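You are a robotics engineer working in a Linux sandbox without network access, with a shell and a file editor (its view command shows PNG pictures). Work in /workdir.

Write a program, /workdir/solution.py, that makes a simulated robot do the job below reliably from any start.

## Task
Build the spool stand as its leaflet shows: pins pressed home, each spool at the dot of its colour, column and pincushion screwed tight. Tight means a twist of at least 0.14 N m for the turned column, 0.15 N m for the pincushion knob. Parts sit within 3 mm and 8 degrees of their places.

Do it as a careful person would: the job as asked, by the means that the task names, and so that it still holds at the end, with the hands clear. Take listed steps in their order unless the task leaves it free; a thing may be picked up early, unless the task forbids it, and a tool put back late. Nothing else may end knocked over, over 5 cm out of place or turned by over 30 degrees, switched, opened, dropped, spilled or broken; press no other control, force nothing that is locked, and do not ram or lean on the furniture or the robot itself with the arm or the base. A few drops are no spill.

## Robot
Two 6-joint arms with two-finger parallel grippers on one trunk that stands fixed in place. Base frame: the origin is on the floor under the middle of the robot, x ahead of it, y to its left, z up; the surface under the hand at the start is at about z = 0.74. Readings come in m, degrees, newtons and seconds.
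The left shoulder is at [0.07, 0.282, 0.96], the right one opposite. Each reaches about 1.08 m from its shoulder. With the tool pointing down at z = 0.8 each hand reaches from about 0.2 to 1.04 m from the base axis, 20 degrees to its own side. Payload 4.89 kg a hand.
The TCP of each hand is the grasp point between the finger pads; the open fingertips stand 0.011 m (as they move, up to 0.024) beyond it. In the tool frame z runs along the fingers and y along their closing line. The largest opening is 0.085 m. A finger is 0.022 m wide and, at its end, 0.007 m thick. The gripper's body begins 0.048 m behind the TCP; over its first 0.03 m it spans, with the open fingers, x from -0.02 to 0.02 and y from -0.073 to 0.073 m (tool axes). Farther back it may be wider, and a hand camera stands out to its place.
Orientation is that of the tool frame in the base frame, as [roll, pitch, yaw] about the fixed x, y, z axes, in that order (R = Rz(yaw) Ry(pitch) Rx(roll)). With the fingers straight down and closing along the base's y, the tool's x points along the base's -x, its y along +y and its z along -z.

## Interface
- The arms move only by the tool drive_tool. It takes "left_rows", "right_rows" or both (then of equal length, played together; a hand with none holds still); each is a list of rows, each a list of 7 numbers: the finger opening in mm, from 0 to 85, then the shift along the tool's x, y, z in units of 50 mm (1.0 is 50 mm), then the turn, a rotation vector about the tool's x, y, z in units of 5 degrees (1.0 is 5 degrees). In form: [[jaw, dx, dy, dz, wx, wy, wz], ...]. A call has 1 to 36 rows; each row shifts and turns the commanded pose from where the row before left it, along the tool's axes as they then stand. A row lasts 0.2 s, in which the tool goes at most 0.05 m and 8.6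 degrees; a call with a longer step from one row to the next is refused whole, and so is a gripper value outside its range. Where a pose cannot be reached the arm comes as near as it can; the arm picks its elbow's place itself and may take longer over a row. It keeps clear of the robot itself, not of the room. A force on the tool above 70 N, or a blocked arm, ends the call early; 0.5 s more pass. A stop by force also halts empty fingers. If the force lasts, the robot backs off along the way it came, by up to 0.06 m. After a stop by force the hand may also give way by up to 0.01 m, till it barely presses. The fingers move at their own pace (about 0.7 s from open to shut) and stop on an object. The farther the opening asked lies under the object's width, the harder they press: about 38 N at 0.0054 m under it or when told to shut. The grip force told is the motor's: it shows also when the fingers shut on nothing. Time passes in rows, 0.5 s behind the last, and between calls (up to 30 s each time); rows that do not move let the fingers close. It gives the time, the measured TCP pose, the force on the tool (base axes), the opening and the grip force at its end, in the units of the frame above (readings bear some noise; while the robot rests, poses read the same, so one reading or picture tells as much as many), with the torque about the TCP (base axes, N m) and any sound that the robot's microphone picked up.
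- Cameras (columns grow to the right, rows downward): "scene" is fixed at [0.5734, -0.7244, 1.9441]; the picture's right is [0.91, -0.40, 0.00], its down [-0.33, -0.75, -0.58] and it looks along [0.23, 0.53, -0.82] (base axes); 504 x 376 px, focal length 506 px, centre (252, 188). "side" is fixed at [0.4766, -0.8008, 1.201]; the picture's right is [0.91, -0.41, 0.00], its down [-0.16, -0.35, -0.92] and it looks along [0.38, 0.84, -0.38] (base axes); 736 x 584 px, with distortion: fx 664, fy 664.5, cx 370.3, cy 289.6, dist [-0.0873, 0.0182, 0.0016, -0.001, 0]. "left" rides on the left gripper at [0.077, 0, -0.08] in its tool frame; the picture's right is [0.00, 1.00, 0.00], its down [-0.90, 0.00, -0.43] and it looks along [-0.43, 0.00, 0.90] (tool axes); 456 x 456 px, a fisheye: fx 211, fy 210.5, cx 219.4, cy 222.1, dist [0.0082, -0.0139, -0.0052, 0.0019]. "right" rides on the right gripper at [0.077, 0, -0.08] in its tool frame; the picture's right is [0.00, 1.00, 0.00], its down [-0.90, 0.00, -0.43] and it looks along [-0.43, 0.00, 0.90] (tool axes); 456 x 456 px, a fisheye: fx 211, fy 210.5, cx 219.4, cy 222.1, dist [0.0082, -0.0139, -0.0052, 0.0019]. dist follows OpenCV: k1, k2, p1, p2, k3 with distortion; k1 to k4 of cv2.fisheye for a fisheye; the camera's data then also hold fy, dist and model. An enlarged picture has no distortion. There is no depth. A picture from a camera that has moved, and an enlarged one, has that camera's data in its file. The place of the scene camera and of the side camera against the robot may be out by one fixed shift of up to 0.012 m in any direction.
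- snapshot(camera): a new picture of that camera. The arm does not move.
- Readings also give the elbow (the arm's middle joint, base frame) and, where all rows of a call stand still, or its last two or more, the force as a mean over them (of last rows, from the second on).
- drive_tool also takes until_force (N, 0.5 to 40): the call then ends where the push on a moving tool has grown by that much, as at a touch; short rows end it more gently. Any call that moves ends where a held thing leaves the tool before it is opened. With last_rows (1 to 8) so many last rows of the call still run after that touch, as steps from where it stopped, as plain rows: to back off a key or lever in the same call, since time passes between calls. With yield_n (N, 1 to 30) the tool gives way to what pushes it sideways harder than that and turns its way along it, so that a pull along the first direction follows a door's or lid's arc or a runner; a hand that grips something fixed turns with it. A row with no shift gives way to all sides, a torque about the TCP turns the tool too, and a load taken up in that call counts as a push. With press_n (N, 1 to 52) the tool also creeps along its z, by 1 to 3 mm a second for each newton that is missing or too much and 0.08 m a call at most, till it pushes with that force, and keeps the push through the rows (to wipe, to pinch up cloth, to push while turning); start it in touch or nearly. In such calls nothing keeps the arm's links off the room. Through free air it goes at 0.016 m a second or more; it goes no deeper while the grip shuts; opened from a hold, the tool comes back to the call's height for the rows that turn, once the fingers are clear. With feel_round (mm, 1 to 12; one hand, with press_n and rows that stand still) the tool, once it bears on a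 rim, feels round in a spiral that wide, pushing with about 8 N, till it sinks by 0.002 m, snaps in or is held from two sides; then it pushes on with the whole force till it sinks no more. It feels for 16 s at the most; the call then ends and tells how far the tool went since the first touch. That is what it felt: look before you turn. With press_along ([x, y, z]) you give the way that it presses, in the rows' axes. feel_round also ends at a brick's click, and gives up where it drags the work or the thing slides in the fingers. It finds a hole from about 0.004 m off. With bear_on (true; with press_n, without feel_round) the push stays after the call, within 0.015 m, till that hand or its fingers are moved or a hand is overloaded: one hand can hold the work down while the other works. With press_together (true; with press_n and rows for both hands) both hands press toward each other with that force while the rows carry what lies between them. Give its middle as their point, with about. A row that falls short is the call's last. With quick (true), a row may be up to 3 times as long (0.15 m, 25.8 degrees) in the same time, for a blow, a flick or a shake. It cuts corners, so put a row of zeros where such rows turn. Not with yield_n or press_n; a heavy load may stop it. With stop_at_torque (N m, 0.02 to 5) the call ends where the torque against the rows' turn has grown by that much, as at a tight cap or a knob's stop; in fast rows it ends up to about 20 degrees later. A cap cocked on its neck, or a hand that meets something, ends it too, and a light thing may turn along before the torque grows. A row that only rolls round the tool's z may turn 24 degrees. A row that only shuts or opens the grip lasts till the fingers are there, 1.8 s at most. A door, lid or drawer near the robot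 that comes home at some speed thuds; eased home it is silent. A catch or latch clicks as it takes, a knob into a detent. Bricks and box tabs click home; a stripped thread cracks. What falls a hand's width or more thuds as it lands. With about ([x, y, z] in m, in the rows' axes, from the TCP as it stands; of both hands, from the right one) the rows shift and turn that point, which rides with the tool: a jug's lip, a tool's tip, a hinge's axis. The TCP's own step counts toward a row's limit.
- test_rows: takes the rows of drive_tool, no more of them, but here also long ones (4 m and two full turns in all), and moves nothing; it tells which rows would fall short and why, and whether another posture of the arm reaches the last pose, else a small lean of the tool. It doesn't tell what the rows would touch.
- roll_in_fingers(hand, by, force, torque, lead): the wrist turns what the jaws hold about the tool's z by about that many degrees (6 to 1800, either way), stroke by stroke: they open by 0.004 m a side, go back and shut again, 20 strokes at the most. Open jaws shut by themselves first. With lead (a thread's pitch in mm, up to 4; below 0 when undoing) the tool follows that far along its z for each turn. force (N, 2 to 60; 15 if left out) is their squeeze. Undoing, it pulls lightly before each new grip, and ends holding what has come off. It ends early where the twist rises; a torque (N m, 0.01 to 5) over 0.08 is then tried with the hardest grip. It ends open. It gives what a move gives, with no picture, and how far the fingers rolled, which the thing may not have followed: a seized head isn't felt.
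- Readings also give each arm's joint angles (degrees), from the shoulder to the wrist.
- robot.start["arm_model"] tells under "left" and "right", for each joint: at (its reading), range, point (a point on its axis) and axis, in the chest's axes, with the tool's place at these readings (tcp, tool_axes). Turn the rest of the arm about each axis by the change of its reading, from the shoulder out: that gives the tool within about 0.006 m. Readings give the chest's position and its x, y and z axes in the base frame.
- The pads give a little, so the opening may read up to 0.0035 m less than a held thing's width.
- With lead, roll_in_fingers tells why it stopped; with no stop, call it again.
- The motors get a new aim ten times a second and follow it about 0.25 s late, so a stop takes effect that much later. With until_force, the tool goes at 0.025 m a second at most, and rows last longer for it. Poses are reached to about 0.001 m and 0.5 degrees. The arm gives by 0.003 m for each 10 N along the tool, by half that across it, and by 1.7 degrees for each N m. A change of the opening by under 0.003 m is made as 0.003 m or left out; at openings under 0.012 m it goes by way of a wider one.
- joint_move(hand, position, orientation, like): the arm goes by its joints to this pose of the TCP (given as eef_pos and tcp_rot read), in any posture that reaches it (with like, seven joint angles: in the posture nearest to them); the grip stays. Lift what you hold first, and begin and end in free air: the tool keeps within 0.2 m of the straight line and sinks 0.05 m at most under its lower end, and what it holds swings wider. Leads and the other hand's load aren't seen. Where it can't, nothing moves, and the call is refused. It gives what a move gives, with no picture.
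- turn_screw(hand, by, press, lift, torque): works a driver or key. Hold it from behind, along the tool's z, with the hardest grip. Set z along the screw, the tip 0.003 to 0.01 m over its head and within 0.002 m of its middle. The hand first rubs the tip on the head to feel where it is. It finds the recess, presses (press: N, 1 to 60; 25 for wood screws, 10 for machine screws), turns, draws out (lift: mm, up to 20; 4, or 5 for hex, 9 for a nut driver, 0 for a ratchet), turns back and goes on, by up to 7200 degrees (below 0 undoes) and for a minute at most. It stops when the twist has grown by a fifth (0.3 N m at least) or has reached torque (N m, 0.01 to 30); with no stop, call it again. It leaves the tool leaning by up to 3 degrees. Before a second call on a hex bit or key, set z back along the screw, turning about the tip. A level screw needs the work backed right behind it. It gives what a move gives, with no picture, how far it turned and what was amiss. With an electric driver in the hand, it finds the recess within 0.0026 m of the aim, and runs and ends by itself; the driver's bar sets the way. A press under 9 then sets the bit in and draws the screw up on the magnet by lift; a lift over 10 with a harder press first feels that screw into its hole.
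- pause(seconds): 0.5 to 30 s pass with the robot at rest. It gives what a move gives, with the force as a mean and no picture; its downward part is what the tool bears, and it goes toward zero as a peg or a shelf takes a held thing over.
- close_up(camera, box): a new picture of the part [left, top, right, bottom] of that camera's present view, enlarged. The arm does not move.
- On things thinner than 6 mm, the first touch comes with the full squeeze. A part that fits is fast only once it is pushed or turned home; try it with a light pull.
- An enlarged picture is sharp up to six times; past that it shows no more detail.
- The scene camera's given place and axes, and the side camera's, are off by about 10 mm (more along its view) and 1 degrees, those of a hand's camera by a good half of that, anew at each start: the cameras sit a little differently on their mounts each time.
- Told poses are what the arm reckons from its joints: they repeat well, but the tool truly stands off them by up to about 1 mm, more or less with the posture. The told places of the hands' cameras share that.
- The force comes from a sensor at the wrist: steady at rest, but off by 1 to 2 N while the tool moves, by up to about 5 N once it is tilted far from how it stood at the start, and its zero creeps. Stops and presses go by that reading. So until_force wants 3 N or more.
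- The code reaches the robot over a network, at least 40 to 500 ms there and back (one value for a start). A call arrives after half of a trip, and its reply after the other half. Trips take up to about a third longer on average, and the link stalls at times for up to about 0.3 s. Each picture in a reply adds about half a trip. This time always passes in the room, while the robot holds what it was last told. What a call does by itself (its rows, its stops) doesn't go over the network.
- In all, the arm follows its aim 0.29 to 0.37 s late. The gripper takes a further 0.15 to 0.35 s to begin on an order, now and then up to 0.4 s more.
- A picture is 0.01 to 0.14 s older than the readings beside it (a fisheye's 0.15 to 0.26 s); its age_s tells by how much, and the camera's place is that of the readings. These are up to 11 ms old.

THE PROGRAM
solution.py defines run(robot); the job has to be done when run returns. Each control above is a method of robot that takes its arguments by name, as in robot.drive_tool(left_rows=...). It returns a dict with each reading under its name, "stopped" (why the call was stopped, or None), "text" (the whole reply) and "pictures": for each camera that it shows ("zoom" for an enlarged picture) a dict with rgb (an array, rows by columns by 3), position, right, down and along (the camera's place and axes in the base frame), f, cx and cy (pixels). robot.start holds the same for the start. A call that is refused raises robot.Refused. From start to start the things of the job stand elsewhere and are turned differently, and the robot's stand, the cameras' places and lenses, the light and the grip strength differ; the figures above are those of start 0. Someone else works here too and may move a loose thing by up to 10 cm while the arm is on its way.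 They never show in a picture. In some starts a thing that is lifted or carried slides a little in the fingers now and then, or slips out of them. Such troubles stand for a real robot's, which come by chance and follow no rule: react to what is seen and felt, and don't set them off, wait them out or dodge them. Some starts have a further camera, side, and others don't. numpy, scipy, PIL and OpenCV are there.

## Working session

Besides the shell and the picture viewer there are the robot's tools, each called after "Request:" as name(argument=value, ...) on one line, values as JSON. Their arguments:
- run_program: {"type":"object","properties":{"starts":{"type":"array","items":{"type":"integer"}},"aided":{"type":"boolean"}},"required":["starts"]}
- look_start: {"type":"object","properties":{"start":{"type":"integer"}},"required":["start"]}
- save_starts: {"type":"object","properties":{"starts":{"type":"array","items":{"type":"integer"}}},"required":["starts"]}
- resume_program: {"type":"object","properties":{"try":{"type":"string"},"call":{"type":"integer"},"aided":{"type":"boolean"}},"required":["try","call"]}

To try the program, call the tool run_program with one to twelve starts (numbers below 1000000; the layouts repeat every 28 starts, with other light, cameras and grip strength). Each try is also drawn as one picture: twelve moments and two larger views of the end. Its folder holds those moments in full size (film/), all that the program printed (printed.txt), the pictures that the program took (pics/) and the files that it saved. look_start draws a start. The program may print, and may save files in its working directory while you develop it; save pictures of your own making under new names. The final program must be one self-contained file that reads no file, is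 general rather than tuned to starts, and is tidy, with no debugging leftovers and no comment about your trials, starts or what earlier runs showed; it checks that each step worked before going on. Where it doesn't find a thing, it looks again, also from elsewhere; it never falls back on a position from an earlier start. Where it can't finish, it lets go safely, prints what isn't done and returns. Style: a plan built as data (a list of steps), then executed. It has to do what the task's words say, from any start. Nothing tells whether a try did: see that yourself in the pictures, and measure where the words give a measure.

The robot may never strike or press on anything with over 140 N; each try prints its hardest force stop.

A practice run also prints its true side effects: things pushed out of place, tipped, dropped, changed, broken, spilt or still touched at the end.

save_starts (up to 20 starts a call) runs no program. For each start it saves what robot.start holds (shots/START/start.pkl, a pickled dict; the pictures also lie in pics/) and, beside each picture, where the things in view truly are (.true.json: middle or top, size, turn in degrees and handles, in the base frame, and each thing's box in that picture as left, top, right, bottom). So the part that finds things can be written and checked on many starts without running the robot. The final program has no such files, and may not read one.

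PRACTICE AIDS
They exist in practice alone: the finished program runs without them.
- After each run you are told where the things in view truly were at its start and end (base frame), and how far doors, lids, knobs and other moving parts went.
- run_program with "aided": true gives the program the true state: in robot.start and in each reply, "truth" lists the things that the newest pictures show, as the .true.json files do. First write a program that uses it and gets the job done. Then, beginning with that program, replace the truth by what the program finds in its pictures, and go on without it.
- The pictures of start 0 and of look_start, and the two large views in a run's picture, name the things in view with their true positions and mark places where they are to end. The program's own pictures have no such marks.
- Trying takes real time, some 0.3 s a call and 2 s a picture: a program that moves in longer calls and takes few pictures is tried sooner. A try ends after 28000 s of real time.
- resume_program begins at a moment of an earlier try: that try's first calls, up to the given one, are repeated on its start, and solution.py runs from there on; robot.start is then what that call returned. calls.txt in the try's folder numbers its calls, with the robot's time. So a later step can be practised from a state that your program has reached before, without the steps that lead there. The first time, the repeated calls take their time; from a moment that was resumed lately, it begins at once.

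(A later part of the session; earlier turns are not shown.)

```bash
cd /workdir; cat src/p3_hand.py src/p4_bench.py
```

```text
# ---------------------------------------------------------------- room to move

def box_corners(boxes):
    picks = np.array(list(itertools.product((0, 1), repeat=3)))
    return boxes[:, picks, np.arange(3)].reshape(-1, 3)


def clearance(tool, boxes, cloud, floor=TABLE, links=()):
    """The least distance of boxes in the tool frame, and of the arm's links, from a cloud and a floor."""
    least = carry(tool, box_corners(boxes))[:, 2].min() - floor
    local = carry(inverse(tool), cloud)
    local = local[((local > boxes.min((0, 1)) - 30 * MM) & (local < boxes.max((0, 1)) + 30 * MM)).all(axis=1)]
    if len(local):
        outside = np.maximum(np.maximum(boxes[:, :1] - local, local - boxes[:, 1:]), 0)
        least = min(least, math.sqrt((outside ** 2).sum(axis=-1).min()))
    for start, end, radius in links:
        lowest = min(start[2], end[2]) - radius - 10 * MM
        least = min(least, lowest - TABLE)
        near = cloud[cloud[:, 2] > lowest - 30 * MM] - start
        if len(near):
            link = end - start
            nearest = np.clip(near @ link / (link @ link), 0, 1)[:, None] * link
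            least = min(least, np.linalg.norm(near - nearest, axis=1).min() - radius - 10 * MM)
    return least


def sweep(side, first, last, step):
    """The postures on the way from one to another, at most a step and 8 degrees apart."""
    count = 1
    while True:
        postures = np.linspace(first, last, count + 1)
        tools = [arm_at(side, joints)[0] for joints in postures]
        longest = max(max(distance(a, b) / step, np.linalg.norm(rotation_between(a, b)) / (8 * DEG))
                      for a, b in zip(tools, tools[1:]))
        if longest <= 1 and np.abs(last - first).max() <= count * 12 * DEG:
            return list(postures[1:])
        count = max(count + 1, math.ceil(count * longest))


def headroom(side, joints, lowest, boxes, cloud, floor):
    """The least rise of a posture, from the lowest up, at which the arm stands clear of everything."""
    rises, rooms = lowest + np.arange(22) * 15 * MM, []
    for rise in rises:
        tool, links = arm_at(side, lifted(joints, rise))
        rooms.append(clearance(tool, boxes, cloud, floor, links))
        if rooms[-1] > 18 * MM:
            return rise
    if max(rooms) < 4 * MM:
        raise Trouble("no free way for the arm")
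    return rises[np.argmax(np.array(rooms) > max(rooms) - 3 * MM)]


def route(side, start, goal, boxes, cloud, floor, loaded):
    """Poses that lead up from the start, across above everything and down to the goal; a load goes slow and low."""
    first, last = posture(side, start), joints_for(side, goal, spare=0)
    if last is None:
        raise Trouble("a pose is out of reach")
    stations = [first] + sweep(side, first, last, 25 * MM if loaded else 40 * MM)
    levels = np.array([arm_at(side, joints)[0][2, 3] for joints in stations])
    floor, lowest = (TABLE, levels.min() - levels) if loaded else (floor, 0 * levels)
    lowest[[0, -1]] = 0
    needs = levels + [headroom(side, joints, low, boxes, cloud, floor) for joints, low in zip(stations, lowest)]
    apart = np.abs(np.subtract.outer(*[np.arange(len(needs))] * 2))
    heights = (needs - 40 * MM * np.maximum(apart - 1, 0)).max(axis=1)
    rises = np.minimum(np.maximum.accumulate(heights), np.maximum.accumulate(heights[::-1])[::-1]) - levels

    def climb(joints, rise):
        return [lifted(joints, height) for height in np.linspace(0, rise, math.ceil(rise / (40 * MM)) + 1)]

    postures = (climb(first, rises[0]) + [lifted(joints, rise) for joints, rise in zip(stations, rises)]
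                + climb(last, rises[-1])[::-1])
    return [arm_at(side, joints)[0] for a, b in zip(postures, postures[1:]) for joints in sweep(side, a, b, 48 * MM)]


# ---------------------------------------------------------------- the hands

GIVE = 0.42 * MM


class Hand:
    """One arm with its gripper and camera.

    pose is the tool's measured pose and aim the commanded one, from which the rows count.
    """

    def __init__(self, robot, name, side):
        self.robot, self.name, self.side = robot, name, side
        self.height_error, self.lens_error, self.table_colour = 0.0, np.eye(4), None
        self.force_zero, self.torque_zero = np.zeros(3), np.zeros(3)
        self.read(robot.start)
        self.aim, self.arrivals, self.opening = self.pose, 0, WIDEST
        self.fisheye = robot.start["pictures"][name]
        self.mount = inverse(self.pose) @ camera_pose(self.fisheye)
        self.load, self.grasp, self.parked = None, None, False

    def read(self, reply):
        axes = Rotation.from_euler("xyz", reply[f"{self.name}_tcp_rot"], degrees=True).as_matrix()
        self.pose = raised(frame(axes, reply[f"{self.name}_eef_pos"]), self.height_error)
        self.force = reply.get(f"{self.name}_mean force", reply[f"{self.name}_ft_force"]) - self.force_zero
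        self.torque = reply[f"{self.name}_ft_torque"] - self.torque_zero
        self.gap = reply[f"{self.name}_finger_gap"]
        self.roll = self.side * reply[f"{self.name}_joint angles"][6] * DEG
        self.heard = str(reply.get("heard") or "")

    def drive(self, poses, rest=2, free=True, **options):
        """Plays one row for each pose and rests; returns why the robot stopped, or None."""
        poses = [self.aim] + list(poses)
        poses += poses[-1:] * rest
        rows = [[round(float(value), 6) for value in (self.opening / MM, *((inverse(a) @ b)[:3, 3] / (50 * MM)),
                                                      *(rotation_between(a, b) / (5 * DEG)))]
                for a, b in zip(poses, poses[1:])]
        for first in range(0, len(rows), 36):
            try:
                reply = self.robot.drive_tool(**{f"{self.name}_rows": rows[first:first + 36]}, **options)
            except self.robot.Refused as refusal:
                raise Trouble(f"the robot refused a move: {refusal}") from refusal
            self.read(reply)
            self.aim = self.pose if reply["stopped"] else poses[min(first + 36, len(rows))]
            self.mind_load(reply["stopped"] or "")
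            if reply["stopped"]:
                self.arrivals = 0
                return reply["stopped"]
        if free:
            self.arrivals = 1 if distance(self.aim, self.pose) > 2 * MM else min(self.arrivals + 1, 5)
            self.aim = blend(self.aim, self.pose, 1 / self.arrivals)
        return None

    def mind_load(self, stopped):
        if self.load and self.opening == 0 and ("left the tool" in stopped or self.gap < 0.5 * self.grasp.width):
            lost, self.load = self.load, None
            lost.lose()
            raise Trouble(f"the {lost.name} slipped out of the fingers")

    def line(self, goal, step=30 * MM, **options):
        angle = np.linalg.norm(rotation_between(self.aim, goal))
        count = max(1, math.ceil(max(distance(self.aim, goal) / step, angle / (8 * DEG))))
        return self.drive([blend(self.aim, goal, (k + 1) / count) for k in range(count)], **options)

    def go(self, goal, **options):
        """A straight move that nothing may stop."""
        stopped = self.line(goal, **options)
        if stopped:
            raise Trouble(f"the {self.name} hand was stopped: {stopped}")

    def travel(self, goal, cloud, floor):
        boxes = gripper_boxes(max(self.gap, self.opening))
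        if self.load:
            points = carry(self.load.seat, self.load.shape.cloud)
            boxes = np.concatenate([boxes, [[points.min(axis=0), points.max(axis=0)]]])
        stopped = self.drive(route(self.side, self.aim, goal, boxes, cloud, floor, bool(self.load)))
        if stopped or distance(self.pose, goal) > 8 * MM:
            raise Trouble(f"the {self.name} hand did not arrive: {stopped}")

    def set_opening(self, opening):
        self.opening = min(opening, WIDEST)
        self.drive([], rest=1, free=False)

    def tare(self):
        """Takes what the wrist feels in free air as its zero."""
        self.drive([], rest=3, free=False)
        self.force_zero, self.torque_zero = self.force_zero + self.force, self.torque_zero + self.torque
        self.force, self.torque = np.zeros(3), np.zeros(3)

    def press(self, force, poses=(), rest=8, **options):
        """Pushes straight down with this force while the rows play; returns why it stopped, or None."""
        stopped = self.drive(poses, rest, free=False, press_n=float(max(1.0, force + self.force_zero[2])),
                             press_along=[float(value) for value in -self.aim[2, :3]], **options)
        self.aim, self.arrivals = self.pose, 0
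        return stopped

    def stir(self, radius):
        """Circles under a light push, so that what the hand holds can find its hole."""
        middle = self.aim
        self.press(4, [shift(*radius * spoke) @ middle for spoke in circle(12)] + [middle], rest=1)

    def ease(self):
        """Takes the push off what the hand presses on."""
        for _ in range(3):
            if self.force[2] < 2.0:
                break
            self.drive([raised(self.aim, min(self.force[2], 25) * GIVE)], free=False)
            self.aim, self.arrivals = self.pose, 0

    def picture(self, low, high):
        """An enlarged picture of the rays between two corners, given as slopes in the camera's axes."""
        (left, top), (right, bottom), (u, v) = low, high, (np.array(low) + high) / 2
        window = np.array([[left, v], [u, top], [right, v], [u, bottom]])
        pixels = (unit(window) * np.arctan(np.linalg.norm(window, axis=1, keepdims=True)) * self.fisheye["f"]
                  + [self.fisheye["cx"], self.fisheye["cy"]])
        box = np.clip(pixels[np.arange(4), [0, 1, 0, 1]], 0, len(self.fisheye["rgb"]))
        try:
            return self.robot.close_up(camera=self.name, box=[round(value) for value in box])["pictures"]["zoom"]
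        except self.robot.Refused as refusal:
            raise Trouble(f"the robot refused a picture: {refusal}") from refusal

    def look(self, middle, radius):
        """A view of a ball round a point."""
        local = carry(inverse(self.pose @ self.mount @ self.lens_error), middle)
        half = radius * np.linalg.norm(local) / local[2] ** 2
        return View(self.picture(local[:2] / local[2] - half, local[:2] / local[2] + half), self)

    def panorama(self):
        """A wide view of all that lies before the fingers."""
        centres = [np.array(centre) for centre in itertools.product((-0.54, 0.0, 0.54), (-0.52, 0.0))]
        return View(stitched([self.picture(centre - 0.33, centre + 0.33) for centre in centres]), self)

    def camera_at(self, eye, axes):
        """The tool's pose with these axes that puts the camera at the eye."""
        return frame(axes[:3, :3], np.array(eye) - axes[:3, :3] @ self.mount[:3, 3])


# ---------------------------------------------------------------- knowing where things are

THINGS = {
    "leaflet": LEAFLET, "base": BASE, "rack": RACK, "column": COLUMN, "deck": DECK,
    **{f"pin {number}": PIN for number in range(1, 6)},
    **{f"{colour} spool": shape for colour, shape in SPOOLS.items()},
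    "knob": KNOB, "bobbin 1": BOBBIN, "bobbin 2": BOBBIN, "thimble": THIMBLE}
LANDMARKS = ("leaflet", "base", "rack", "column")
# The flat tops on which a part that has slipped may come to lie.
LEDGES = {BASE: 24 * MM, DECK: 7.8 * MM, RACK: 26 * MM}

# Where the left camera stands for a survey, and the tool's tilt; the right one stands opposite.
VIEWPOINTS = [((0.38, 0.26, 1.22), -25 * DEG), ((0.64, 0.26, 1.16), 0.0), ((0.78, 0.20, 1.16), -6 * DEG)]
PARKING = np.array([0.42, 0.40, 1.10])


def grid(xs, ys, zs):
    return np.array(list(itertools.product(xs, ys, zs)))


class Bench:
    """The hands and the things, and the looking that keeps their places true."""

    def __init__(self, robot):
        self.hands = [Hand(robot, "left", 1), Hand(robot, "right", -1)]
        self.things = {name: Thing(name, shape) for name, shape in THINGS.items()}
        for pin, slot in zip((thing for thing in self.things.values() if thing.shape is PIN), RACK_SLOTS):
            pin.host, pin.seat = self.things["rack"], slot
        self.things["column"].upset = True
        self.detours = itertools.cycle(25 * MM * circle(7)[[3, 0, 4, 1, 5, 2, 6]])
        self.sides = [-0.44, 0.44]

    def others(self, *things):
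        return [other for other in self.things.values() if other.pose is not None and other not in things]

    def with_riders(self, thing):
        return [thing] + [other for other in self.things.values() if other.rides_on(thing)]

    def seat_of(self, step):
        return step.seat if step.host is None else self.things[step.host].pose @ step.seat

    def cloud(self, *things):
        """Points on everything but these things and the hands' loads, and on the walls that may stand beside them."""
        known = self.others(*things, *(hand.load for hand in self.hands))
        walls = grid(np.arange(0.2, 1.3, 0.05), (min(self.sides) - 0.22, max(self.sides) + 0.22), np.arange(TABLE, 1.5, 0.05))
        return np.concatenate([walls] + [carry(other.pose, other.shape.cloud) for other in known])

    def floor(self):
        """The height above which an empty hand travels, clear of any part that is not where it is thought to be."""
        return TABLE + (COLUMN.height + 10 * MM if self.things["column"].pose is None else 65 * MM)

    def park(self, hand):
        if not hand.parked:
            hand.travel(shift(*PARKING * [1, hand.side, 1]) @ hand_axes(math.pi, 0), self.cloud(), self.floor())
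            hand.parked = True

    def fly(self, hand, goal):
        """Brings a hand to a pose above the things, with the other hand out of its way."""
        self.park(next(other for other in self.hands if other is not hand))
        hand.parked = False
        hand.travel(goal, self.cloud(), self.floor())

    def fit(self, view, thing, spread, reach, guess=np.eye(4), pivot=None):
        """Corrects a thing's pose by a view, beginning with a guessed motion; returns whether it then fits."""
        pose, pivot = guess @ thing.pose, shift(*thing.middle) if pivot is None else pivot
        motion, share = refine(view, bodies_of(thing.shape.solids, pose), bulk_of(self.others(thing)), pivot, spread,
                               max(4.0, reach / view.pixel_size(thing.middle)))
        if share > FITS:
            thing.put(motion @ pose, thing.host)
        return share > FITS

    def follow(self, view, thing):
        """Finds a thing that may have been pushed or turned a little; returns whether it is there."""
        ticks, angles = np.arange(-14, 15) * 0.75 * MM, np.arange(-7, 8) * 1.5 * DEG
        offsets, pivot = grid(ticks, ticks, [0.0]), shift(*thing.middle)
        guess = likeliest(view, bodies_of(thing.shape.solids, thing.pose), bulk_of(self.others(thing)),
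                          [pivot @ turn(z=angle) @ inverse(pivot) for angle in angles], offsets,
                          log_chances(angles, offsets, 5 * DEG, 5 * MM))
        return self.fit(view, thing, ON_TABLE * [0.3, 0.3, 0.5, 0, 0, 0.3], 1.5 * MM, guess)

    def findings(self, views, thing, fallen):
        """Where a thing seems to be, as (score, pose): in the rack, on the table or on something that it fell on."""
        others, rack = self.others(*self.with_riders(thing)), self.things["rack"]
        for view, slot in itertools.product(views, self.free_slots(thing)):
            yield settle(view, view.covered([other for other in others if other is not rack]), thing, rack.pose @ slot,
                         4 * MM, others)
        cell = 0.1 if thing.shape.extent < 0.05 else 0.15
        spots = grid(np.arange(0.45, 1.26, cell), np.arange(-0.65, 0.66, cell), [TABLE])
        yield from search(views, thing, others, spots, 0.55 * cell)
        for ledge in [other for other in others if fallen and other.shape in LEDGES]:
            top = carry(ledge.pose, UP * LEDGES[ledge.shape])
            hiding = [other for other in others if other is not ledge and (
                other.pose[2, 3] + other.shape.height > top[2] or not ledge.rides_on(other))]
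            for score, pose in search(views, thing, hiding, [top], ledge.shape.radius):
                under = np.append(carry(pose, thing.shape.middle)[:2], top[2] - 2 * MM)
                if ledge.shape.solids[0].holds(carry(inverse(ledge.pose), under)):
                    yield score, pose

    def recognise(self, views, thing, anew):
        """A loose thing in wide views, as (score, pose): near its last place, or else wherever it is."""
        others = self.others(*self.with_riders(thing))
        if thing.pose is not None and not anew:
            if any(part.fast for part in self.with_riders(thing)) and any(self.follow(view, thing) for view in views):
                return 1.0, thing.pose
            score, pose = best_of(settle(view, view.covered(others), thing, thing.pose, 15 * MM, others) for view in views)
            if score > LIKELY:
                return 1.0, pose
        if anew or thing.shape in (LEAFLET, BASE, RACK):
            return best_of(self.findings(views, thing, fallen=False))
        return self.track_down(views, thing)

    def track_down(self, views, thing):
        """Looks from close by at the likeliest places of a part that has gone."""
        spots, tried = [] if thing.pose is None else [(SURE, thing.middle)], []
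        thing.lose()
        spots += [(score, carry(pose, thing.shape.middle)) for score, pose in self.findings(views, thing, fallen=True)]
        for score, spot in sorted(spots, key=lambda entry: -entry[0]):
            if score > BLIND and len(tried) < 3 and all(math.dist(spot, other) > 25 * MM for other in tried):
                tried.append(spot)
                score, pose = best_of(self.findings(self.close_views(spot, thing.shape.extent), thing, fallen=True))
                if score > LIKELY:
                    return 1.0, pose
        return 0.0, None

    def vantages(self, hand, target):
        """The poses, clear of everything, from which a hand's camera faces a point, each with its wrist's roll."""
        cloud = self.cloud()
        for lean, side, azimuth in itertools.product((0, 20, 40), (-25, 0, 25), range(0, 360, 20)):
            axes = turn(x=side * DEG, y=-lean * DEG) @ hand_axes(azimuth * DEG, 0)
            sight = (axes @ hand.mount)[:3, 2]
            tool = hand.camera_at(target - 0.27 * sight, axes)
            joints = joints_for(hand.side, tool, spare=15 * MM)
            if joints is not None and sight[2] < -0.7 and clearance(
                    tool, gripper_boxes(WIDEST), cloud, TABLE + 50 * MM, arm_at(hand.side, joints)[1]) > 40 * MM:
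                yield joints[5], tool

    def close_views(self, spot, extent):
        """A view of a spot from where the least of it is hidden, or none if no hand gets there."""
        points, bodies, options = spot + extent * np.vstack([circle(8), circle(8) / 2]), bulk_of(self.others()), []
        for hand in [hand for hand in self.hands if not hand.load]:
            for roll, tool in self.vantages(hand, spot):
                camera = tool @ hand.mount
                options.append((unhidden(camera[:3, 3], points, bodies).mean() - abs(camera[2, 2] + 0.88)
                                - 0.05 * abs(roll), hand, tool))
        if not options:
            return []
        _, hand, tool = best_of(options)
        self.fly(hand, tool)
        return [hand.look(spot, extent + 30 * MM)]

    def free_slots(self, thing):
        """The places in the rack that are open to a thing."""
        rack = self.things["rack"]
        if thing.shape is not PIN or rack.pose is None:
            return []
        pins = [other for other in self.others(thing) if other.shape is PIN]
        return [slot for slot in RACK_SLOTS if all(distance(rack.pose @ slot, pin.pose) > 20 * MM for pin in pins)]

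    def survey(self, names=THINGS, anew=False):
        """Finds the things on the table, from further viewpoints while any is in doubt, and never twice alike."""
        scores = {self.things[name]: 0.0 for name in names if self.things[name].host is None}
        detour = next(self.detours)
        for eye, tilt in VIEWPOINTS:
            views = []
            for hand in self.hands:
                self.fly(hand, hand.camera_at((eye + detour) * [1, hand.side, 1], hand_axes(math.pi, tilt)))
                if not hand.load and hand.opening < WIDEST:
                    hand.set_opening(WIDEST)
                views.append(hand.panorama())
                if hand.table_colour is None:
                    hand.table_colour = views[-1].median(grid(np.arange(0.58, 1, 0.015), np.arange(-0.4, 0.4, 0.025), [TABLE]))
            for thing in [thing for thing, score in scores.items() if score < SURE]:
                score, pose = self.recognise(views, thing, anew)
                if score > max(LIKELY, scores[thing]):
                    scores[thing] = score
                    swapped = thing.shape is RACK and thing.pose is not None and pose[:, 0] @ thing.pose[:, 0] < 0
                    thing.put(pose @ turn(z=math.pi * swapped))
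                    self.sides.append(pose[1, 3])
            if min(scores.values()) >= SURE:
                break

    def calibration_poses(self, hand, count=6):
        """Poses from which a hand's camera faces the base in ways as different as the arm allows."""
        options = list(self.vantages(hand, self.things["base"].middle))
        if len(options) < count:
            raise Trouble(f"the {hand.name} camera cannot get round the base")
        chosen = [min(options, key=lambda option: option[0])]
        while len(chosen) < count:
            chosen.append(max(options, key=lambda option: min(
                np.linalg.norm(rotation_between(option[1], tool)) for _, tool in chosen)))
        return [tool for _, tool in sorted(chosen, key=lambda option: option[0])]

    def calibrate(self, hand):
        """Finds how a hand's camera sits on its mount, from views of the base's dots."""
        base, sightings = self.things["base"], []
        dots = np.array([solid.place[:3, 3] + UP * solid.z[-1] for solid in BASE.solids[2:]])
        for tool in self.calibration_poses(hand):
            self.fly(hand, tool)
            view = hand.look(base.middle, 0.125)
            seen = base_in(view, base)
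            if seen is not None:
                sightings.append((view, seen))
        if len(sightings) < 4:
            raise Trouble(f"the {hand.name} camera did not see the base well")
        spread = np.array([6 * MM, 6 * MM, 12 * MM] + [0.6 * DEG] * 3 + [1 * MM, 30 * MM, 30 * MM, 20 * DEG])

        def unpack(values):
            error = values * spread
            return (shift(*error[:3]) @ turn(*error[3:6]), error[6],
                    shift(*base.pose[:2, 3] + error[7:9], TABLE) @ turn(z=heading(sightings[0][1][:, 0]) + error[9]))

        def misses(values):
            lens, height, pose = unpack(values)
            return np.concatenate([values] + [
                (view.project(carry(pose, dots), raised(view.told, height) @ lens)
                 - view.project(carry(seen, dots))).ravel() for view, seen in sightings])

        lens, height, pose = unpack(least_squares(misses, np.zeros(len(spread)), loss="soft_l1", f_scale=1.5).x)
        hand.pose, hand.aim = (raised(tool, height - hand.height_error) for tool in (hand.pose, hand.aim))
        hand.lens_error, hand.height_error = lens, height
        base.put(pose)
```

```bash
cd /workdir; sed -n 1,300p src/p5_job.py
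```

```text
# ---------------------------------------------------------------- the plan

@dataclass
class Step:
    """A part is to be joined to a host at a seat.

    The two first meet lead_in above the seat, and below entry the part has found its way.
    A screwed part is turned till it takes the twist (N m).
    """
    part: str
    joint: str
    host: str = None
    seat: np.ndarray = None
    lead_in: float = 0.0
    entry: float = 0.0
    twist: float = 0.0


# The deck is set a little against the way in which the knob may draw it along.
PLAN = [
    Step("base", "slide"),
    Step("column", "screw", "base", around(0, 0, 24), 13 * MM, 9.5 * MM, twist=0.22),
    *[Step(f"pin {number}", "press", "base", around(53.9, degrees, 10), 14 * MM, 9 * MM)
      for number, degrees in enumerate(DOT_DEGREES.values(), 1)],
    *[Step(f"{colour} spool", "rest", "base", around(53.9, degrees, 24), 56 * MM, 12 * MM)
      for colour, degrees in DOT_DEGREES.items()],
    Step("deck", "rest", "base", around(0, 3.5, 140), 35.5 * MM, 12 * MM),
    Step("knob", "screw", "deck", around(0, 0, 25.8), 10 * MM, 8.3 * MM, twist=0.19),
    Step("bobbin 1", "rest", "deck", around(43, 120, 7.8), 15 * MM, 7 * MM),
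    Step("bobbin 2", "rest", "deck", around(43, 240, 7.8), 15 * MM, 7 * MM),
    Step("thimble", "rest", "deck", around(43, 0, 7.8), 16 * MM, 7 * MM)]


# ---------------------------------------------------------------- choosing grasps

# Where a standing part is held (mm): its width there, the height, and how much lower the fingers may reach.
GRIPS = {BASE: (7.9, 33, 5.5), COLUMN: (31.6, 112, 13.2), PIN: (5.9, 54, 14), DECK: (30, 19, 6.5),
         KNOB: (47.7, 12, 5.5), BOBBIN: (20.6, 6.5, 4.7), THIMBLE: (18.2, 10, 7),
         **{shape: (31.9, 44, 14) for shape in SPOOLS.values()}}
# Where else than at its middle a lying part may be held.
FURTHER_HOLDS = {PIN: (59,), COLUMN: (45, 91)}
TWO_ENDED = (PIN, BOBBIN, *SPOOLS.values())
# The most that the tool may tilt (degrees) for each kind of joint.
STEEPEST = {"slide": 30, "screw": 0, "press": 45, "rest": 30, "stand": 60}
HOVER = 70 * MM


@dataclass
class Grasp:
    """A way to hold a thing.

    tool is the tool's pose in the thing's frame, and slant its angle (degrees) to the thing's axis;
    pinch is the point between the pads in the tool's frame.
    """
    tool: np.ndarray
    slant: float
    pinch: np.ndarray
    width: float
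    opening: float

    def release_for(self, shape):
        return max(self.opening, opening_for(shape))


@dataclass
class Move:
    """A hand takes a thing that rests in a pose, and brings it to a step's seat."""
    hand: Hand
    thing: Thing
    pose: np.ndarray
    grasp: Grasp
    step: Step


def opening_for(shape):
    return max(GRIPS[shape][0] + 14, 24) * MM


def tipped(pose):
    """By how many degrees a thing's axis leans from upright."""
    return round(math.degrees(math.acos(np.clip(pose[2, 2], -1, 1))))


def tilt_for(slant, pose):
    """The tool's tilt in the room (degrees) when it holds a thing at a slant to the thing's axis."""
    return slant - math.copysign(tipped(pose), slant)


def spins_for(slant, pose):
    """Groups of like turns (degrees) about a thing's axis from which the tool can come at it."""
    if abs(pose[2, 2]) > 0.9:
        return [range(0, 360, 15)]
    return [[(0 if slant > 0 else 180) + roll] for roll in (0, -12, 12, -24, 24)]


def holds(shape, pose):
    """Where a thing in this pose can be held: (width, height on its axis, reach below that, opening)."""
    if tipped(pose) <= 25:
        yield *np.array(GRIPS[shape]) * MM, opening_for(shape)
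        return
    body, clear = shape.solids[0], carry(pose, shape.middle)[2] - carry(pose, shape.cloud)[:, 2].min()
    for height in [shape.middle[2], *np.array(FURTHER_HOLDS.get(shape, ())) * MM]:
        width = 2 * np.interp(height + np.linspace(-1, 1, 23) * PAD_HALF_WIDTH, body.z, body.r).max()
        yield width, height, min(clear, height, 16 * MM) - 1.2 * MM, max(width + 11 * MM, 17 * MM)


def grasps(shape, pose):
    """The ways to hold a thing that rests in this pose, each with the spins that the thing itself allows."""
    slants = [slant for slant in range(-180, 181, 15) if abs(tilt_for(slant, pose)) <= 60]
    for (width, height, depth, opening), slant in itertools.product(holds(shape, pose), slants):
        axes = hand_axes(0, slant * DEG)
        for spins in spins_for(slant, pose):
            x, y, z = (pose @ turn(z=spins[0] * DEG) @ axes)[2, :3]
            across, below = -7.5 * MM * x, depth - (opening / 2 + 7 * MM) * abs(y)
            pinch = np.array([across, 0, fingertip(width) - (PAD_HALF_WIDTH * abs(x) + across * x - below) / z])
            tool = shift(z=height) @ axes @ shift(*-pinch)
            if below > min(3 * MM, 0.9 * depth):
                yield Grasp(tool, slant, pinch, width, opening), [spin for spin in spins if clearance(
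                    turn(z=spin * DEG) @ tool, gripper_boxes(opening), shape.cloud, -1.0) > 2.5 * MM]


def end_grasps(shape, pose):
    """The ways to hold a lying thing by its two ends, which need no room at its sides."""
    if abs(pose[2, 2]) < 0.2 and shape.height + 11 * MM < WIDEST:
        for quarter, across in itertools.product((-90, 90), (0, -7.5, 7.5)):
            pinch = np.array([across * MM, 0, fingertip(shape.height) - min(shape.radius, 12 * MM) + 1.0 * MM])
            tool = shift(z=shape.height / 2) @ hand_axes(0, 90 * DEG) @ turn(z=quarter * DEG) @ shift(*-pinch)
            yield Grasp(tool, 90, pinch, shape.height, shape.height + 11 * MM), [0]


def readings_for_grasp(thing):
    """A thing's pose, with its x axis downward if it lies, and then also end for end if its ends are alike."""
    pose, shape = thing.pose, thing.shape
    if abs(pose[2, 2]) > 0.9:
        return [pose]
    pose = pose @ turn(z=heading(-pose[2]))
    return [pose] + [pose @ shift(z=shape.height) @ turn(x=math.pi)] * (shape in TWO_ENDED)


def awkwardness(hand, tool, boxes, cloud, floor, rise):
    """How ill a pose and the way straight up from it suit a hand; infinite where they don't."""
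    lowest = carry(tool, box_corners(boxes))[:, 2].reshape(-1, 8).min(axis=1) - floor
    postures = [joints_for(hand.side, raised(tool, height)) for height in (0, rise / 5, rise / 2, rise)]
    if lowest.min() < 1 * MM or lowest[8:].min() < 8 * MM or any(joints is None for joints in postures):
        return math.inf
    room = 14 * MM
    for joints in postures:
        pose, links = arm_at(hand.side, joints)
        room = min(room, clearance(pose, boxes, cloud, 0.0, links))
        if room < 4 * MM:
            return math.inf
    stretch = max(0.0, 35 * DEG - (postures[-1][2] - postures[-1][1])) / (15 * DEG)
    tilt = math.acos(min(1.0, -tool[2, 2])) + 2 * abs(tool[2, 1]) * (floor < TABLE + 2 * MM)
    return (14 * MM - room) / (2.5 * MM) + abs(postures[0][5]) / (120 * DEG) + stretch + tilt / (20 * DEG)


def plan_move(bench, thing, steps):
    """The best way to take a thing and bring it to the first of the steps that can be reached, or None."""
    shape, cloud = thing.shape, bench.cloud(*bench.with_riders(thing))

    def costs(hand, pose, grasp, opening, spins, rise):
        floor = carry(pose, shape.cloud)[:, 2].min()
        above, boxes = cloud[cloud[:, 2] > floor + 1 * MM], gripper_boxes(opening)
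        found = {spin: awkwardness(hand, pose @ turn(z=spin * DEG) @ grasp.tool, boxes, above, floor, rise)
                 for spin in spins}
        return {spin: cost for spin, cost in found.items() if cost < math.inf}

    if isinstance(thing.host, Hand):
        takes = [(thing.host, thing.pose, replace(thing.host.grasp, tool=inverse(thing.seat)), {0: 0.0})]
    else:
        takes = [(hand, pose, grasp, costs(hand, pose, grasp, grasp.opening, spins, HOVER))
                 for pose in readings_for_grasp(thing) for hand in bench.hands
                 for grasp, spins in [*grasps(shape, pose), *end_grasps(shape, pose)]]
    for step in steps:
        target, moves = bench.seat_of(step), []
        keyed = shape.keyed and step.joint != "stand"
        for hand, pose, grasp, taking in takes:
            if taking and abs(tilt_for(grasp.slant, target)) <= STEEPEST[step.joint]:
                spins = taking if keyed else itertools.chain(*spins_for(grasp.slant, target))
                setting = costs(hand, target, grasp, grasp.release_for(shape), spins, step.lead_in + HOVER)
                for last, cost in setting.items():
                    first = last if keyed else min(taking, key=taking.get)
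                    moves.append((taking[first] + cost + hand.parked, Move(
                        hand, thing, pose, replace(grasp, tool=turn(z=first * DEG) @ grasp.tool),
                        replace(step, seat=step.seat @ turn(z=(last - first) * DEG)))))
        if moves:
            return min(moves, key=lambda entry: entry[0])[1]
    return None


def from_segment(points, start, end):
    """How far points lie from a straight way, as seen from above."""
    offsets, way = points[:, :2] - start[:2], (end - start)[:2]
    return np.linalg.norm(offsets - np.clip(offsets @ way / (way @ way + 1e-9), 0, 1)[:, None] * way, axis=1)


def beyond_reach(point):
    """How far a point lies outside the part of the table where both hands work at ease."""
    return max(0.0, *(np.linalg.norm((point - shoulder(side))[:2]) - 0.8 for side in (1, -1)))


def resting_places(bench, thing, lane=None):
    """Steps that set a thing down near the robot: in the rack, standing, or else lying with its top end forward."""
    taken = cKDTree(bench.cloud(thing)[:, :2])
    steps = [Step(thing.name, "stand", "rack", slot, 20 * MM, 10 * MM) for slot in bench.free_slots(thing)]
    for rest in thing.shape.rests[:1 + (tipped(thing.pose) > 25)]:
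        options = []
        for spot in grid(np.arange(0.61, 0.86, 0.03), np.arange(-0.39, 0.4, 0.03), [TABLE]):
            forward = heading(shoulder(math.copysign(1, spot[1])) - spot)
            pose = shift(*spot) @ turn(z=forward) @ rest[0]
            points = carry(pose, thing.shape.cloud[::7])
            room = min(taken.query(points[:, :2])[0].min(), 70 * MM)
            if lane:
                room = min(room, from_segment(points, *lane).min() - BASE.radius)
            way = np.linalg.norm((spot - thing.middle)[:2])
            if room > 22 * MM and way > 30 * MM and points[:, 0].min() > 0.55:
                options.append((0.04 * way + 0.4 * beyond_reach(spot) - room, pose))
        chosen = []
        for _, pose in sorted(options, key=lambda option: option[0]):
            if len(chosen) < 10 and all(distance(pose, other) > 50 * MM for other in chosen):
                chosen.append(pose)
        steps += [Step(thing.name, "stand", None, pose) for pose in chosen]
    return steps


def room_for(bench, thing):
    """A move that sets aside the nearest of the parts that crowd a thing, or None."""
    tree = cKDTree(carry(thing.pose, thing.shape.cloud))
    gaps = {other: tree.query(carry(other.pose, other.shape.cloud))[0].min() for other in bench.others(thing)
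            if other.host is None and other.shape in GRIPS and other.shape is not BASE}
    moves = (plan_move(bench, other, resting_places(bench, other, (thing.middle, thing.middle)))
             for other in sorted(gaps, key=gaps.get) if gaps[other] < 70 * MM)
    return next(filter(None, moves), None)


def base_place(bench):
    """Where the base is to stand for both hands to work on it, and the things that are in its way there."""
    base = bench.things["base"]
    start = base.pose[:3, 3]
    clouds = {other: carry(other.pose, other.shape.cloud) for other in bench.others(*bench.with_riders(base))}
    options = [(25 * beyond_reach(start) - 0.6, start, [])]
    for spot in grid(np.arange(0.64, 0.82, 0.01), np.arange(-0.15, 0.16, 0.01), [TABLE]):
        blockers = [other for other, points in clouds.items() if from_segment(points, start, spot).min()
                    < min(BASE.radius + 14 * MM, from_segment(points, start, start).min() - 1 * MM)]
        if all(other.shape in GRIPS and other.host is None for other in blockers):
            options.append((25 * beyond_reach(spot) + 0.6 * len(blockers) + np.linalg.norm(spot - start), spot, blockers))
    return min(options, key=lambda option: option[0])[1:]


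# ---------------------------------------------------------------- doing it

ATTEMPTS = 7
FAST_JOINTS = ("press", "screw")
# A twist (N m) that is safely over what the task asks for.
TIGHT = 0.17
# How far a fit may move a part that is in the fingers or on its seat, along and about each axis.
IN_FINGERS = np.array([0.4 * MM, 0.5 * MM, 0.15 * MM, 0.3 * DEG, 0.3 * DEG, 1.5 * DEG])
ON_SEAT = np.array([0.7 * MM, 0.7 * MM, 1 * MM, 0.7 * DEG, 0.7 * DEG, 3 * DEG])


def level(pose, height):
    return shift(*pose[:2, 3], height) @ turn(z=heading(pose[:, 0]))


class Builder:
    """Carries out the steps of the plan."""

    def __init__(self, robot):
        self.bench, self.calibrated = Bench(robot), set()

    def prepare(self):
        """Leaves the hands empty and clear, the cameras calibrated and the things found."""
        bench = self.bench
        for hand in bench.hands:
            if not hand.load and hand.opening == 0:
                hand.set_opening(hand.gap + 20 * MM)
                hand.go(raised(hand.aim, HOVER), step=15 * MM)
        waiting = [hand for hand in bench.hands if hand not in self.calibrated]
        if waiting:
            bench.survey(LANDMARKS, anew=True)
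            self.found("base")
        for hand in waiting:
            bench.calibrate(hand)
            self.calibrated.add(hand)
        bench.survey(anew=bool(waiting))
        self.empty_hands()

    def empty_hands(self):
        for hand in self.bench.hands:
            if hand.load:
                self.relocate(hand.load, resting_places(self.bench, hand.load))

    def found(self, name):
        thing = self.bench.things[name]
        if thing.pose is None:
            raise Trouble(f"the {name} is nowhere to be seen")
        return thing
```

```bash
cd /workdir; sed -n 300,600p src/p5_job.py
```

```text
    def perform(self, step):
        """Does one step. A part that got lost and was seen nowhere else is felt for on its seat."""
        bench, thing = self.bench, self.bench.things[step.part]
        if step.joint == "slide":
            return self.slide(self.found(step.part))
        host = self.found(step.host)
        if (thing.pose is None and thing.upset
                or self.found(step.part).loose and distance(thing.pose, bench.seat_of(step)) < 5 * MM):
            thing.put(bench.seat_of(step), host)
        for _ in range(6):
            move = self.relocate(thing, [step] + (resting_places(bench, thing) if thing.loose else []))
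            if move.step.joint == step.joint:
                return self.check(move.hand, step)
        raise Trouble(f"no grasp brings the {thing.name} to its place")

    def slide(self, base):
        """Draws the base over the table, by its stud, to where both hands reach it."""
        bench = self.bench
        spot, blockers = base_place(bench)
        lane = base.pose[:3, 3], spot
        if np.array_equal(*lane):
            return
        for thing in blockers:
            if self.relocate(thing, resting_places(bench, thing, lane)).thing is not thing:
                raise Trouble(f"the {thing.name} is still in the way")
        move = plan_move(bench, base, [Step("base", "slide", None, frame(base.pose[:3, :3], spot))])
        if move is None:
            raise Trouble("no grasp draws the base nearer")
        hand = move.hand
        self.take(move)
        try:
            hand.go(shift(*(spot - base.pose[:3, 3])[:2]) @ hand.aim, step=8 * MM)
        finally:
            if hand.load:
                self.release(hand, level(base.pose, TABLE), None)
        self.sight(hand, base)
        if np.linalg.norm(base.pose[:3, 3] - spot) > 10 * MM:
            raise Trouble("the base did not come along")

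    def relocate(self, thing, steps):
        """Brings a thing to the first of the steps that can be reached, or else makes room for it; returns the move."""
        move = plan_move(self.bench, thing, steps) or thing.loose and room_for(self.bench, thing)
        if not move:
            raise Trouble(f"the {thing.name} cannot be taken and set down")
        hand, step = move.hand, move.step
        begun = step.joint in FAST_JOINTS and not thing.loose
        if not hand.load:
            self.take(move)
        if not begun:
            self.enter(move)
        try:
            if step.joint == "screw":
                self.screw(move)
            elif begun:
                self.press(hand)
        finally:
            if hand.load:
                height = max(0.0, self.left_to_go(move)) if step.joint == "screw" else 0.0
                self.release(hand, raised(self.bench.seat_of(step), height), self.bench.things.get(step.host))
        return move

    def sight(self, hand, thing):
        """Measures a loose thing that lies under a hand."""
        view, before = hand.look(thing.middle, 1.15 * thing.shape.extent + 15 * MM), thing.pose
        score, pose = settle(view, view.covered([]), thing, before, 14 * MM, self.bench.others(thing))
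        if score < LIKELY:
            thing.lose()
            raise Trouble(f"the {thing.name} is not where it was")
        thing.put(pose)
        if distance(pose, before) > 15 * MM or np.linalg.norm(rotation_between(before, pose)) > 20 * DEG:
            raise Trouble(f"the {thing.name} lies otherwise than it seemed to")

    def sight_load(self, hand):
        """Measures how a thing sits in the fingers: as it did before, or slid down and swung between the pads."""
        thing, closing = hand.load, hand.pose[:3, 1]
        across = unit(np.cross(closing, UP))
        pivot = frame(np.column_stack([across, closing, np.cross(across, closing)]), carry(hand.pose, hand.grasp.pinch))
        view = hand.look(thing.middle, 1.1 * thing.shape.extent + 10 * MM)
        angles = np.arange(-24, 25) * 0.5 * DEG
        offsets = grid(np.arange(-8, 9) * 0.5, np.arange(-2, 3) * 0.6, np.arange(-20, 9) * 0.5) * MM
        odds = np.maximum(log_chances(angles, offsets, 0.8 * DEG, np.array([1, 1, 0.5]) * MM),
                          log_chances(angles, offsets, 6 * DEG, np.array([1.5, 1, 5]) * MM) - 4)
        motion = likeliest(view, bodies_of(thing.shape.solids, thing.pose), bulk_of(self.bench.others(thing)),
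                           [pivot @ turn(y=angle) @ inverse(pivot) for angle in angles], offsets @ pivot[:3, :3].T, odds)
        thing.put(motion @ thing.pose, hand)
        self.bench.fit(view, thing, IN_FINGERS, 1 * MM, pivot=pivot)

    def sight_host(self, hand, host):
        """Measures what carries a part or is to take it, which may have been pushed a little."""
        if not self.bench.follow(hand.look(host.middle, 1.15 * host.shape.extent + 10 * MM), host):
            raise Trouble(f"the {host.name} is not where it was")

    def take(self, move):
        hand, thing, grasp = move.hand, move.thing, move.grasp
        thing.put(move.pose, thing.host)
        hand.opening = grasp.opening
        self.bench.fly(hand, raised(thing.pose @ grasp.tool, HOVER))
        if thing.host:
            self.sight_host(hand, thing.host)
        else:
            self.sight(hand, thing)
        goal = thing.pose @ grasp.tool
        if distance(raised(goal, HOVER), hand.aim) > 1.5 * MM:
            hand.go(raised(goal, HOVER - 10 * MM))
        hand.tare()
        if hand.line(goal, step=5 * MM, until_force=5) and distance(hand.pose, goal) > 2.5 * MM:
            hand.go(raised(hand.aim, 30 * MM))
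            raise Trouble(f"the fingers touched something beside the {thing.name}")
        hand.set_opening(0.0)
        if not max(grasp.width - 4.5 * MM, 0.6 * grasp.width) < hand.gap < grasp.width + 3.5 * MM:
            hand.set_opening(grasp.opening)
            thing.lose()
            raise Trouble(f"the fingers missed the {thing.name}")
        hand.load, hand.grasp = thing, grasp
        thing.put(thing.pose, hand)
        thing.seat = shift(y=-carry(thing.seat @ grasp.tool, grasp.pinch)[1]) @ thing.seat

    def tool_for(self, move, height):
        """The tool's pose that holds the thing this high above its seat."""
        return raised(self.bench.seat_of(move.step) @ inverse(move.thing.seat), height)

    def left_to_go(self, move):
        return move.thing.pose[2, 3] - self.bench.seat_of(move.step)[2, 3]

    def enter(self, move):
        """Carries the thing over its seat and puts it in; where it stays on a rim, all is measured anew."""
        hand, thing, step = move.hand, move.thing, move.step
        hand.go(raised(hand.aim, 30 * MM), step=15 * MM)
        self.bench.fly(hand, self.tool_for(move, step.lead_in + 35 * MM))
        for next_hover in (55 * MM, 25 * MM, 45 * MM, 35 * MM):
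            self.sight_load(hand)
            if step.host:
                self.sight_host(hand, self.bench.things[step.host])
            if self.lower(move) and (step.joint != "press" or self.press(hand)):
                return
            early = self.left_to_go(move) - step.lead_in
            if self.caught(hand):
                return
            if 0.7 * MM < early < 10 * MM:
                sight = thing.pose[:3, 3] - (hand.pose @ hand.mount)[:3, 3]
                thing.put(shift(*sight * early / -sight[2]) @ thing.pose, hand)
            hand.go(raised(hand.aim, step.lead_in + next_hover - self.left_to_go(move)), step=8 * MM)
        raise Trouble(f"the {thing.name} does not go in")

    def lower(self, move):
        """Lowers the thing as far as it goes under a light push; returns whether it has found its way."""
        hand, step = move.hand, move.step
        hand.go(self.tool_for(move, step.lead_in + 20 * MM), step=15 * MM)
        hand.tare()
        hand.line(self.tool_for(move, -6 * MM), step=3 * MM, until_force=4)
        if self.left_to_go(move) > step.lead_in + 10 * MM:
            return False
        if step.host is None or self.left_to_go(move) < 2 * MM:
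            return True
        for radius in (0, 1, 2, 3):
            if radius:
                hand.stir(radius * MM)
            hand.press(7, rest=min(6 + math.ceil(self.left_to_go(move) / (3 * MM)), 30))
            if self.left_to_go(move) < step.entry:
                return True
        return False

    @staticmethod
    def caught(hand):
        """Tries with a light pull whether the thing is fast in its host after all."""
        hand.ease()
        down = hand.aim
        hand.go(raised(down, 5 * MM), rest=5, free=False)
        if hand.force[2] > -1.3:
            return False
        hand.go(down, free=False)
        return True

    @staticmethod
    def press(hand):
        """Pushes the thing down; returns whether it was heard to go home."""
        for force in (16, 21):
            hand.press(force)
            if "snap" in hand.heard or "click" in hand.heard:
                return True
        return False

    def screw(self, move):
        """Turns the thing clockwise, stroke by stroke and bearing down, and at last in small steps till it is tight."""
        hand = move.hand
        snug, turned, twists = False, 0.0, [0.0, 0.0]
        hand.press(10)
        while sorted(twists)[-2] < move.step.twist and sum(twist >= TIGHT for twist in twists) < 7:
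            if turned > 12 * 2 * math.pi:
                raise Trouble(f"the {move.thing.name} does not get tight")
            if hand.roll < -115 * DEG:
                self.regrip(move)
            angles = np.arange(1, 3) * 1.5 * DEG if snug else np.arange(8 * DEG, hand.roll + 160 * DEG, 8 * DEG)
            axis = shift(*self.bench.seat_of(move.step)[:3, 3])
            poses = [hand.aim] * 2 + [axis @ turn(z=-angle) @ inverse(axis) @ hand.aim for angle in angles]
            turned += max(angles[-1], 30 * DEG)
            if snug:
                hand.press(8, poses, rest=4)
                twists.append(hand.torque[2])
                snug = max(twists[-2:]) > 0.06 or max(twists) >= TIGHT
            else:
                snug = bool(hand.press(10, poses, rest=0, stop_at_torque=0.08))
                twists = [0.0, 0.07]

    def regrip(self, move):
        """Lets go of a thing on its thread, rolls the wrist back and takes hold again."""
        hand, thing, tool = move.hand, move.thing, move.grasp.tool
        hand.ease()
        height = self.left_to_go(move)
        hand.set_opening(move.grasp.opening)
        self.sight_host(hand, self.bench.things[move.step.host])
        pose = shift(*self.bench.seat_of(move.step)[:3, 3] + height * UP)
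        pose = pose @ turn(z=heading(hand.pose[:, 0]) - heading(tool[:, 0]))
        back = 160 * DEG - hand.roll
        hand.drive([pose @ turn(z=angle) @ tool for angle in np.linspace(0, back, math.ceil(back / (22 * DEG)) + 1)])
        hand.tare()
        hand.set_opening(0.0)
        thing.put(pose @ turn(z=back), hand)

    def release(self, hand, pose, host):
        thing = hand.load
        hand.ease()
        thing.put(pose, host)
        hand.load = None
        hand.set_opening(hand.grasp.release_for(thing.shape))
        hand.go(raised(hand.aim, HOVER), step=15 * MM)

    def check(self, hand, step):
        """Looks, if need be twice, whether the part sits on its seat."""
        bench = self.bench
        thing, host = bench.things[step.part], bench.things[step.host]
        for rise in (0, 30 * MM):
            if rise:
                hand.go(raised(hand.aim, rise))
            self.sight_host(hand, host)
            seat = bench.seat_of(step)
            thing.put(seat, host)
            seen = bench.fit(hand.look(thing.middle, 1.1 * thing.shape.extent + 10 * MM), thing, ON_SEAT, 4 * MM)
            turned = abs(wrapped(heading(thing.pose[:, 0]) - heading(seat[:, 0]))) * thing.shape.keyed
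            if seen and distance(thing.pose, seat) < 3 * MM and turned < 3.5 * DEG:
                thing.put(level(thing.pose, seat[2, 3]) if thing.shape.keyed else seat, host)
                thing.fast = step.joint in FAST_JOINTS
                return
        if not seen:
            thing.lose()
        raise Trouble(f"the {thing.name} is not on its seat")

    def attempt(self, step, fresh):
        for _ in range(ATTEMPTS):
            try:
                if not fresh:
                    self.prepare()
                self.perform(step)
                return True
            except Trouble as trouble:
                print(f"{step.part}: {trouble}")
                fresh = False
        return False

    def withdraw(self):
        for action in [self.empty_hands] + [lambda hand=hand: self.bench.park(hand) for hand in self.bench.hands]:
            try:
                action()
            except Trouble as trouble:
                print(trouble)


def run(robot):
    builder = Builder(robot)
    for number, step in enumerate(PLAN):
        if not builder.attempt(step, fresh=number > 0):
            print("Not done:", ", ".join(rest.part for rest in PLAN[number:]))
            break
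    else:
        print("The spool stand is built.")
    builder.withdraw()
```

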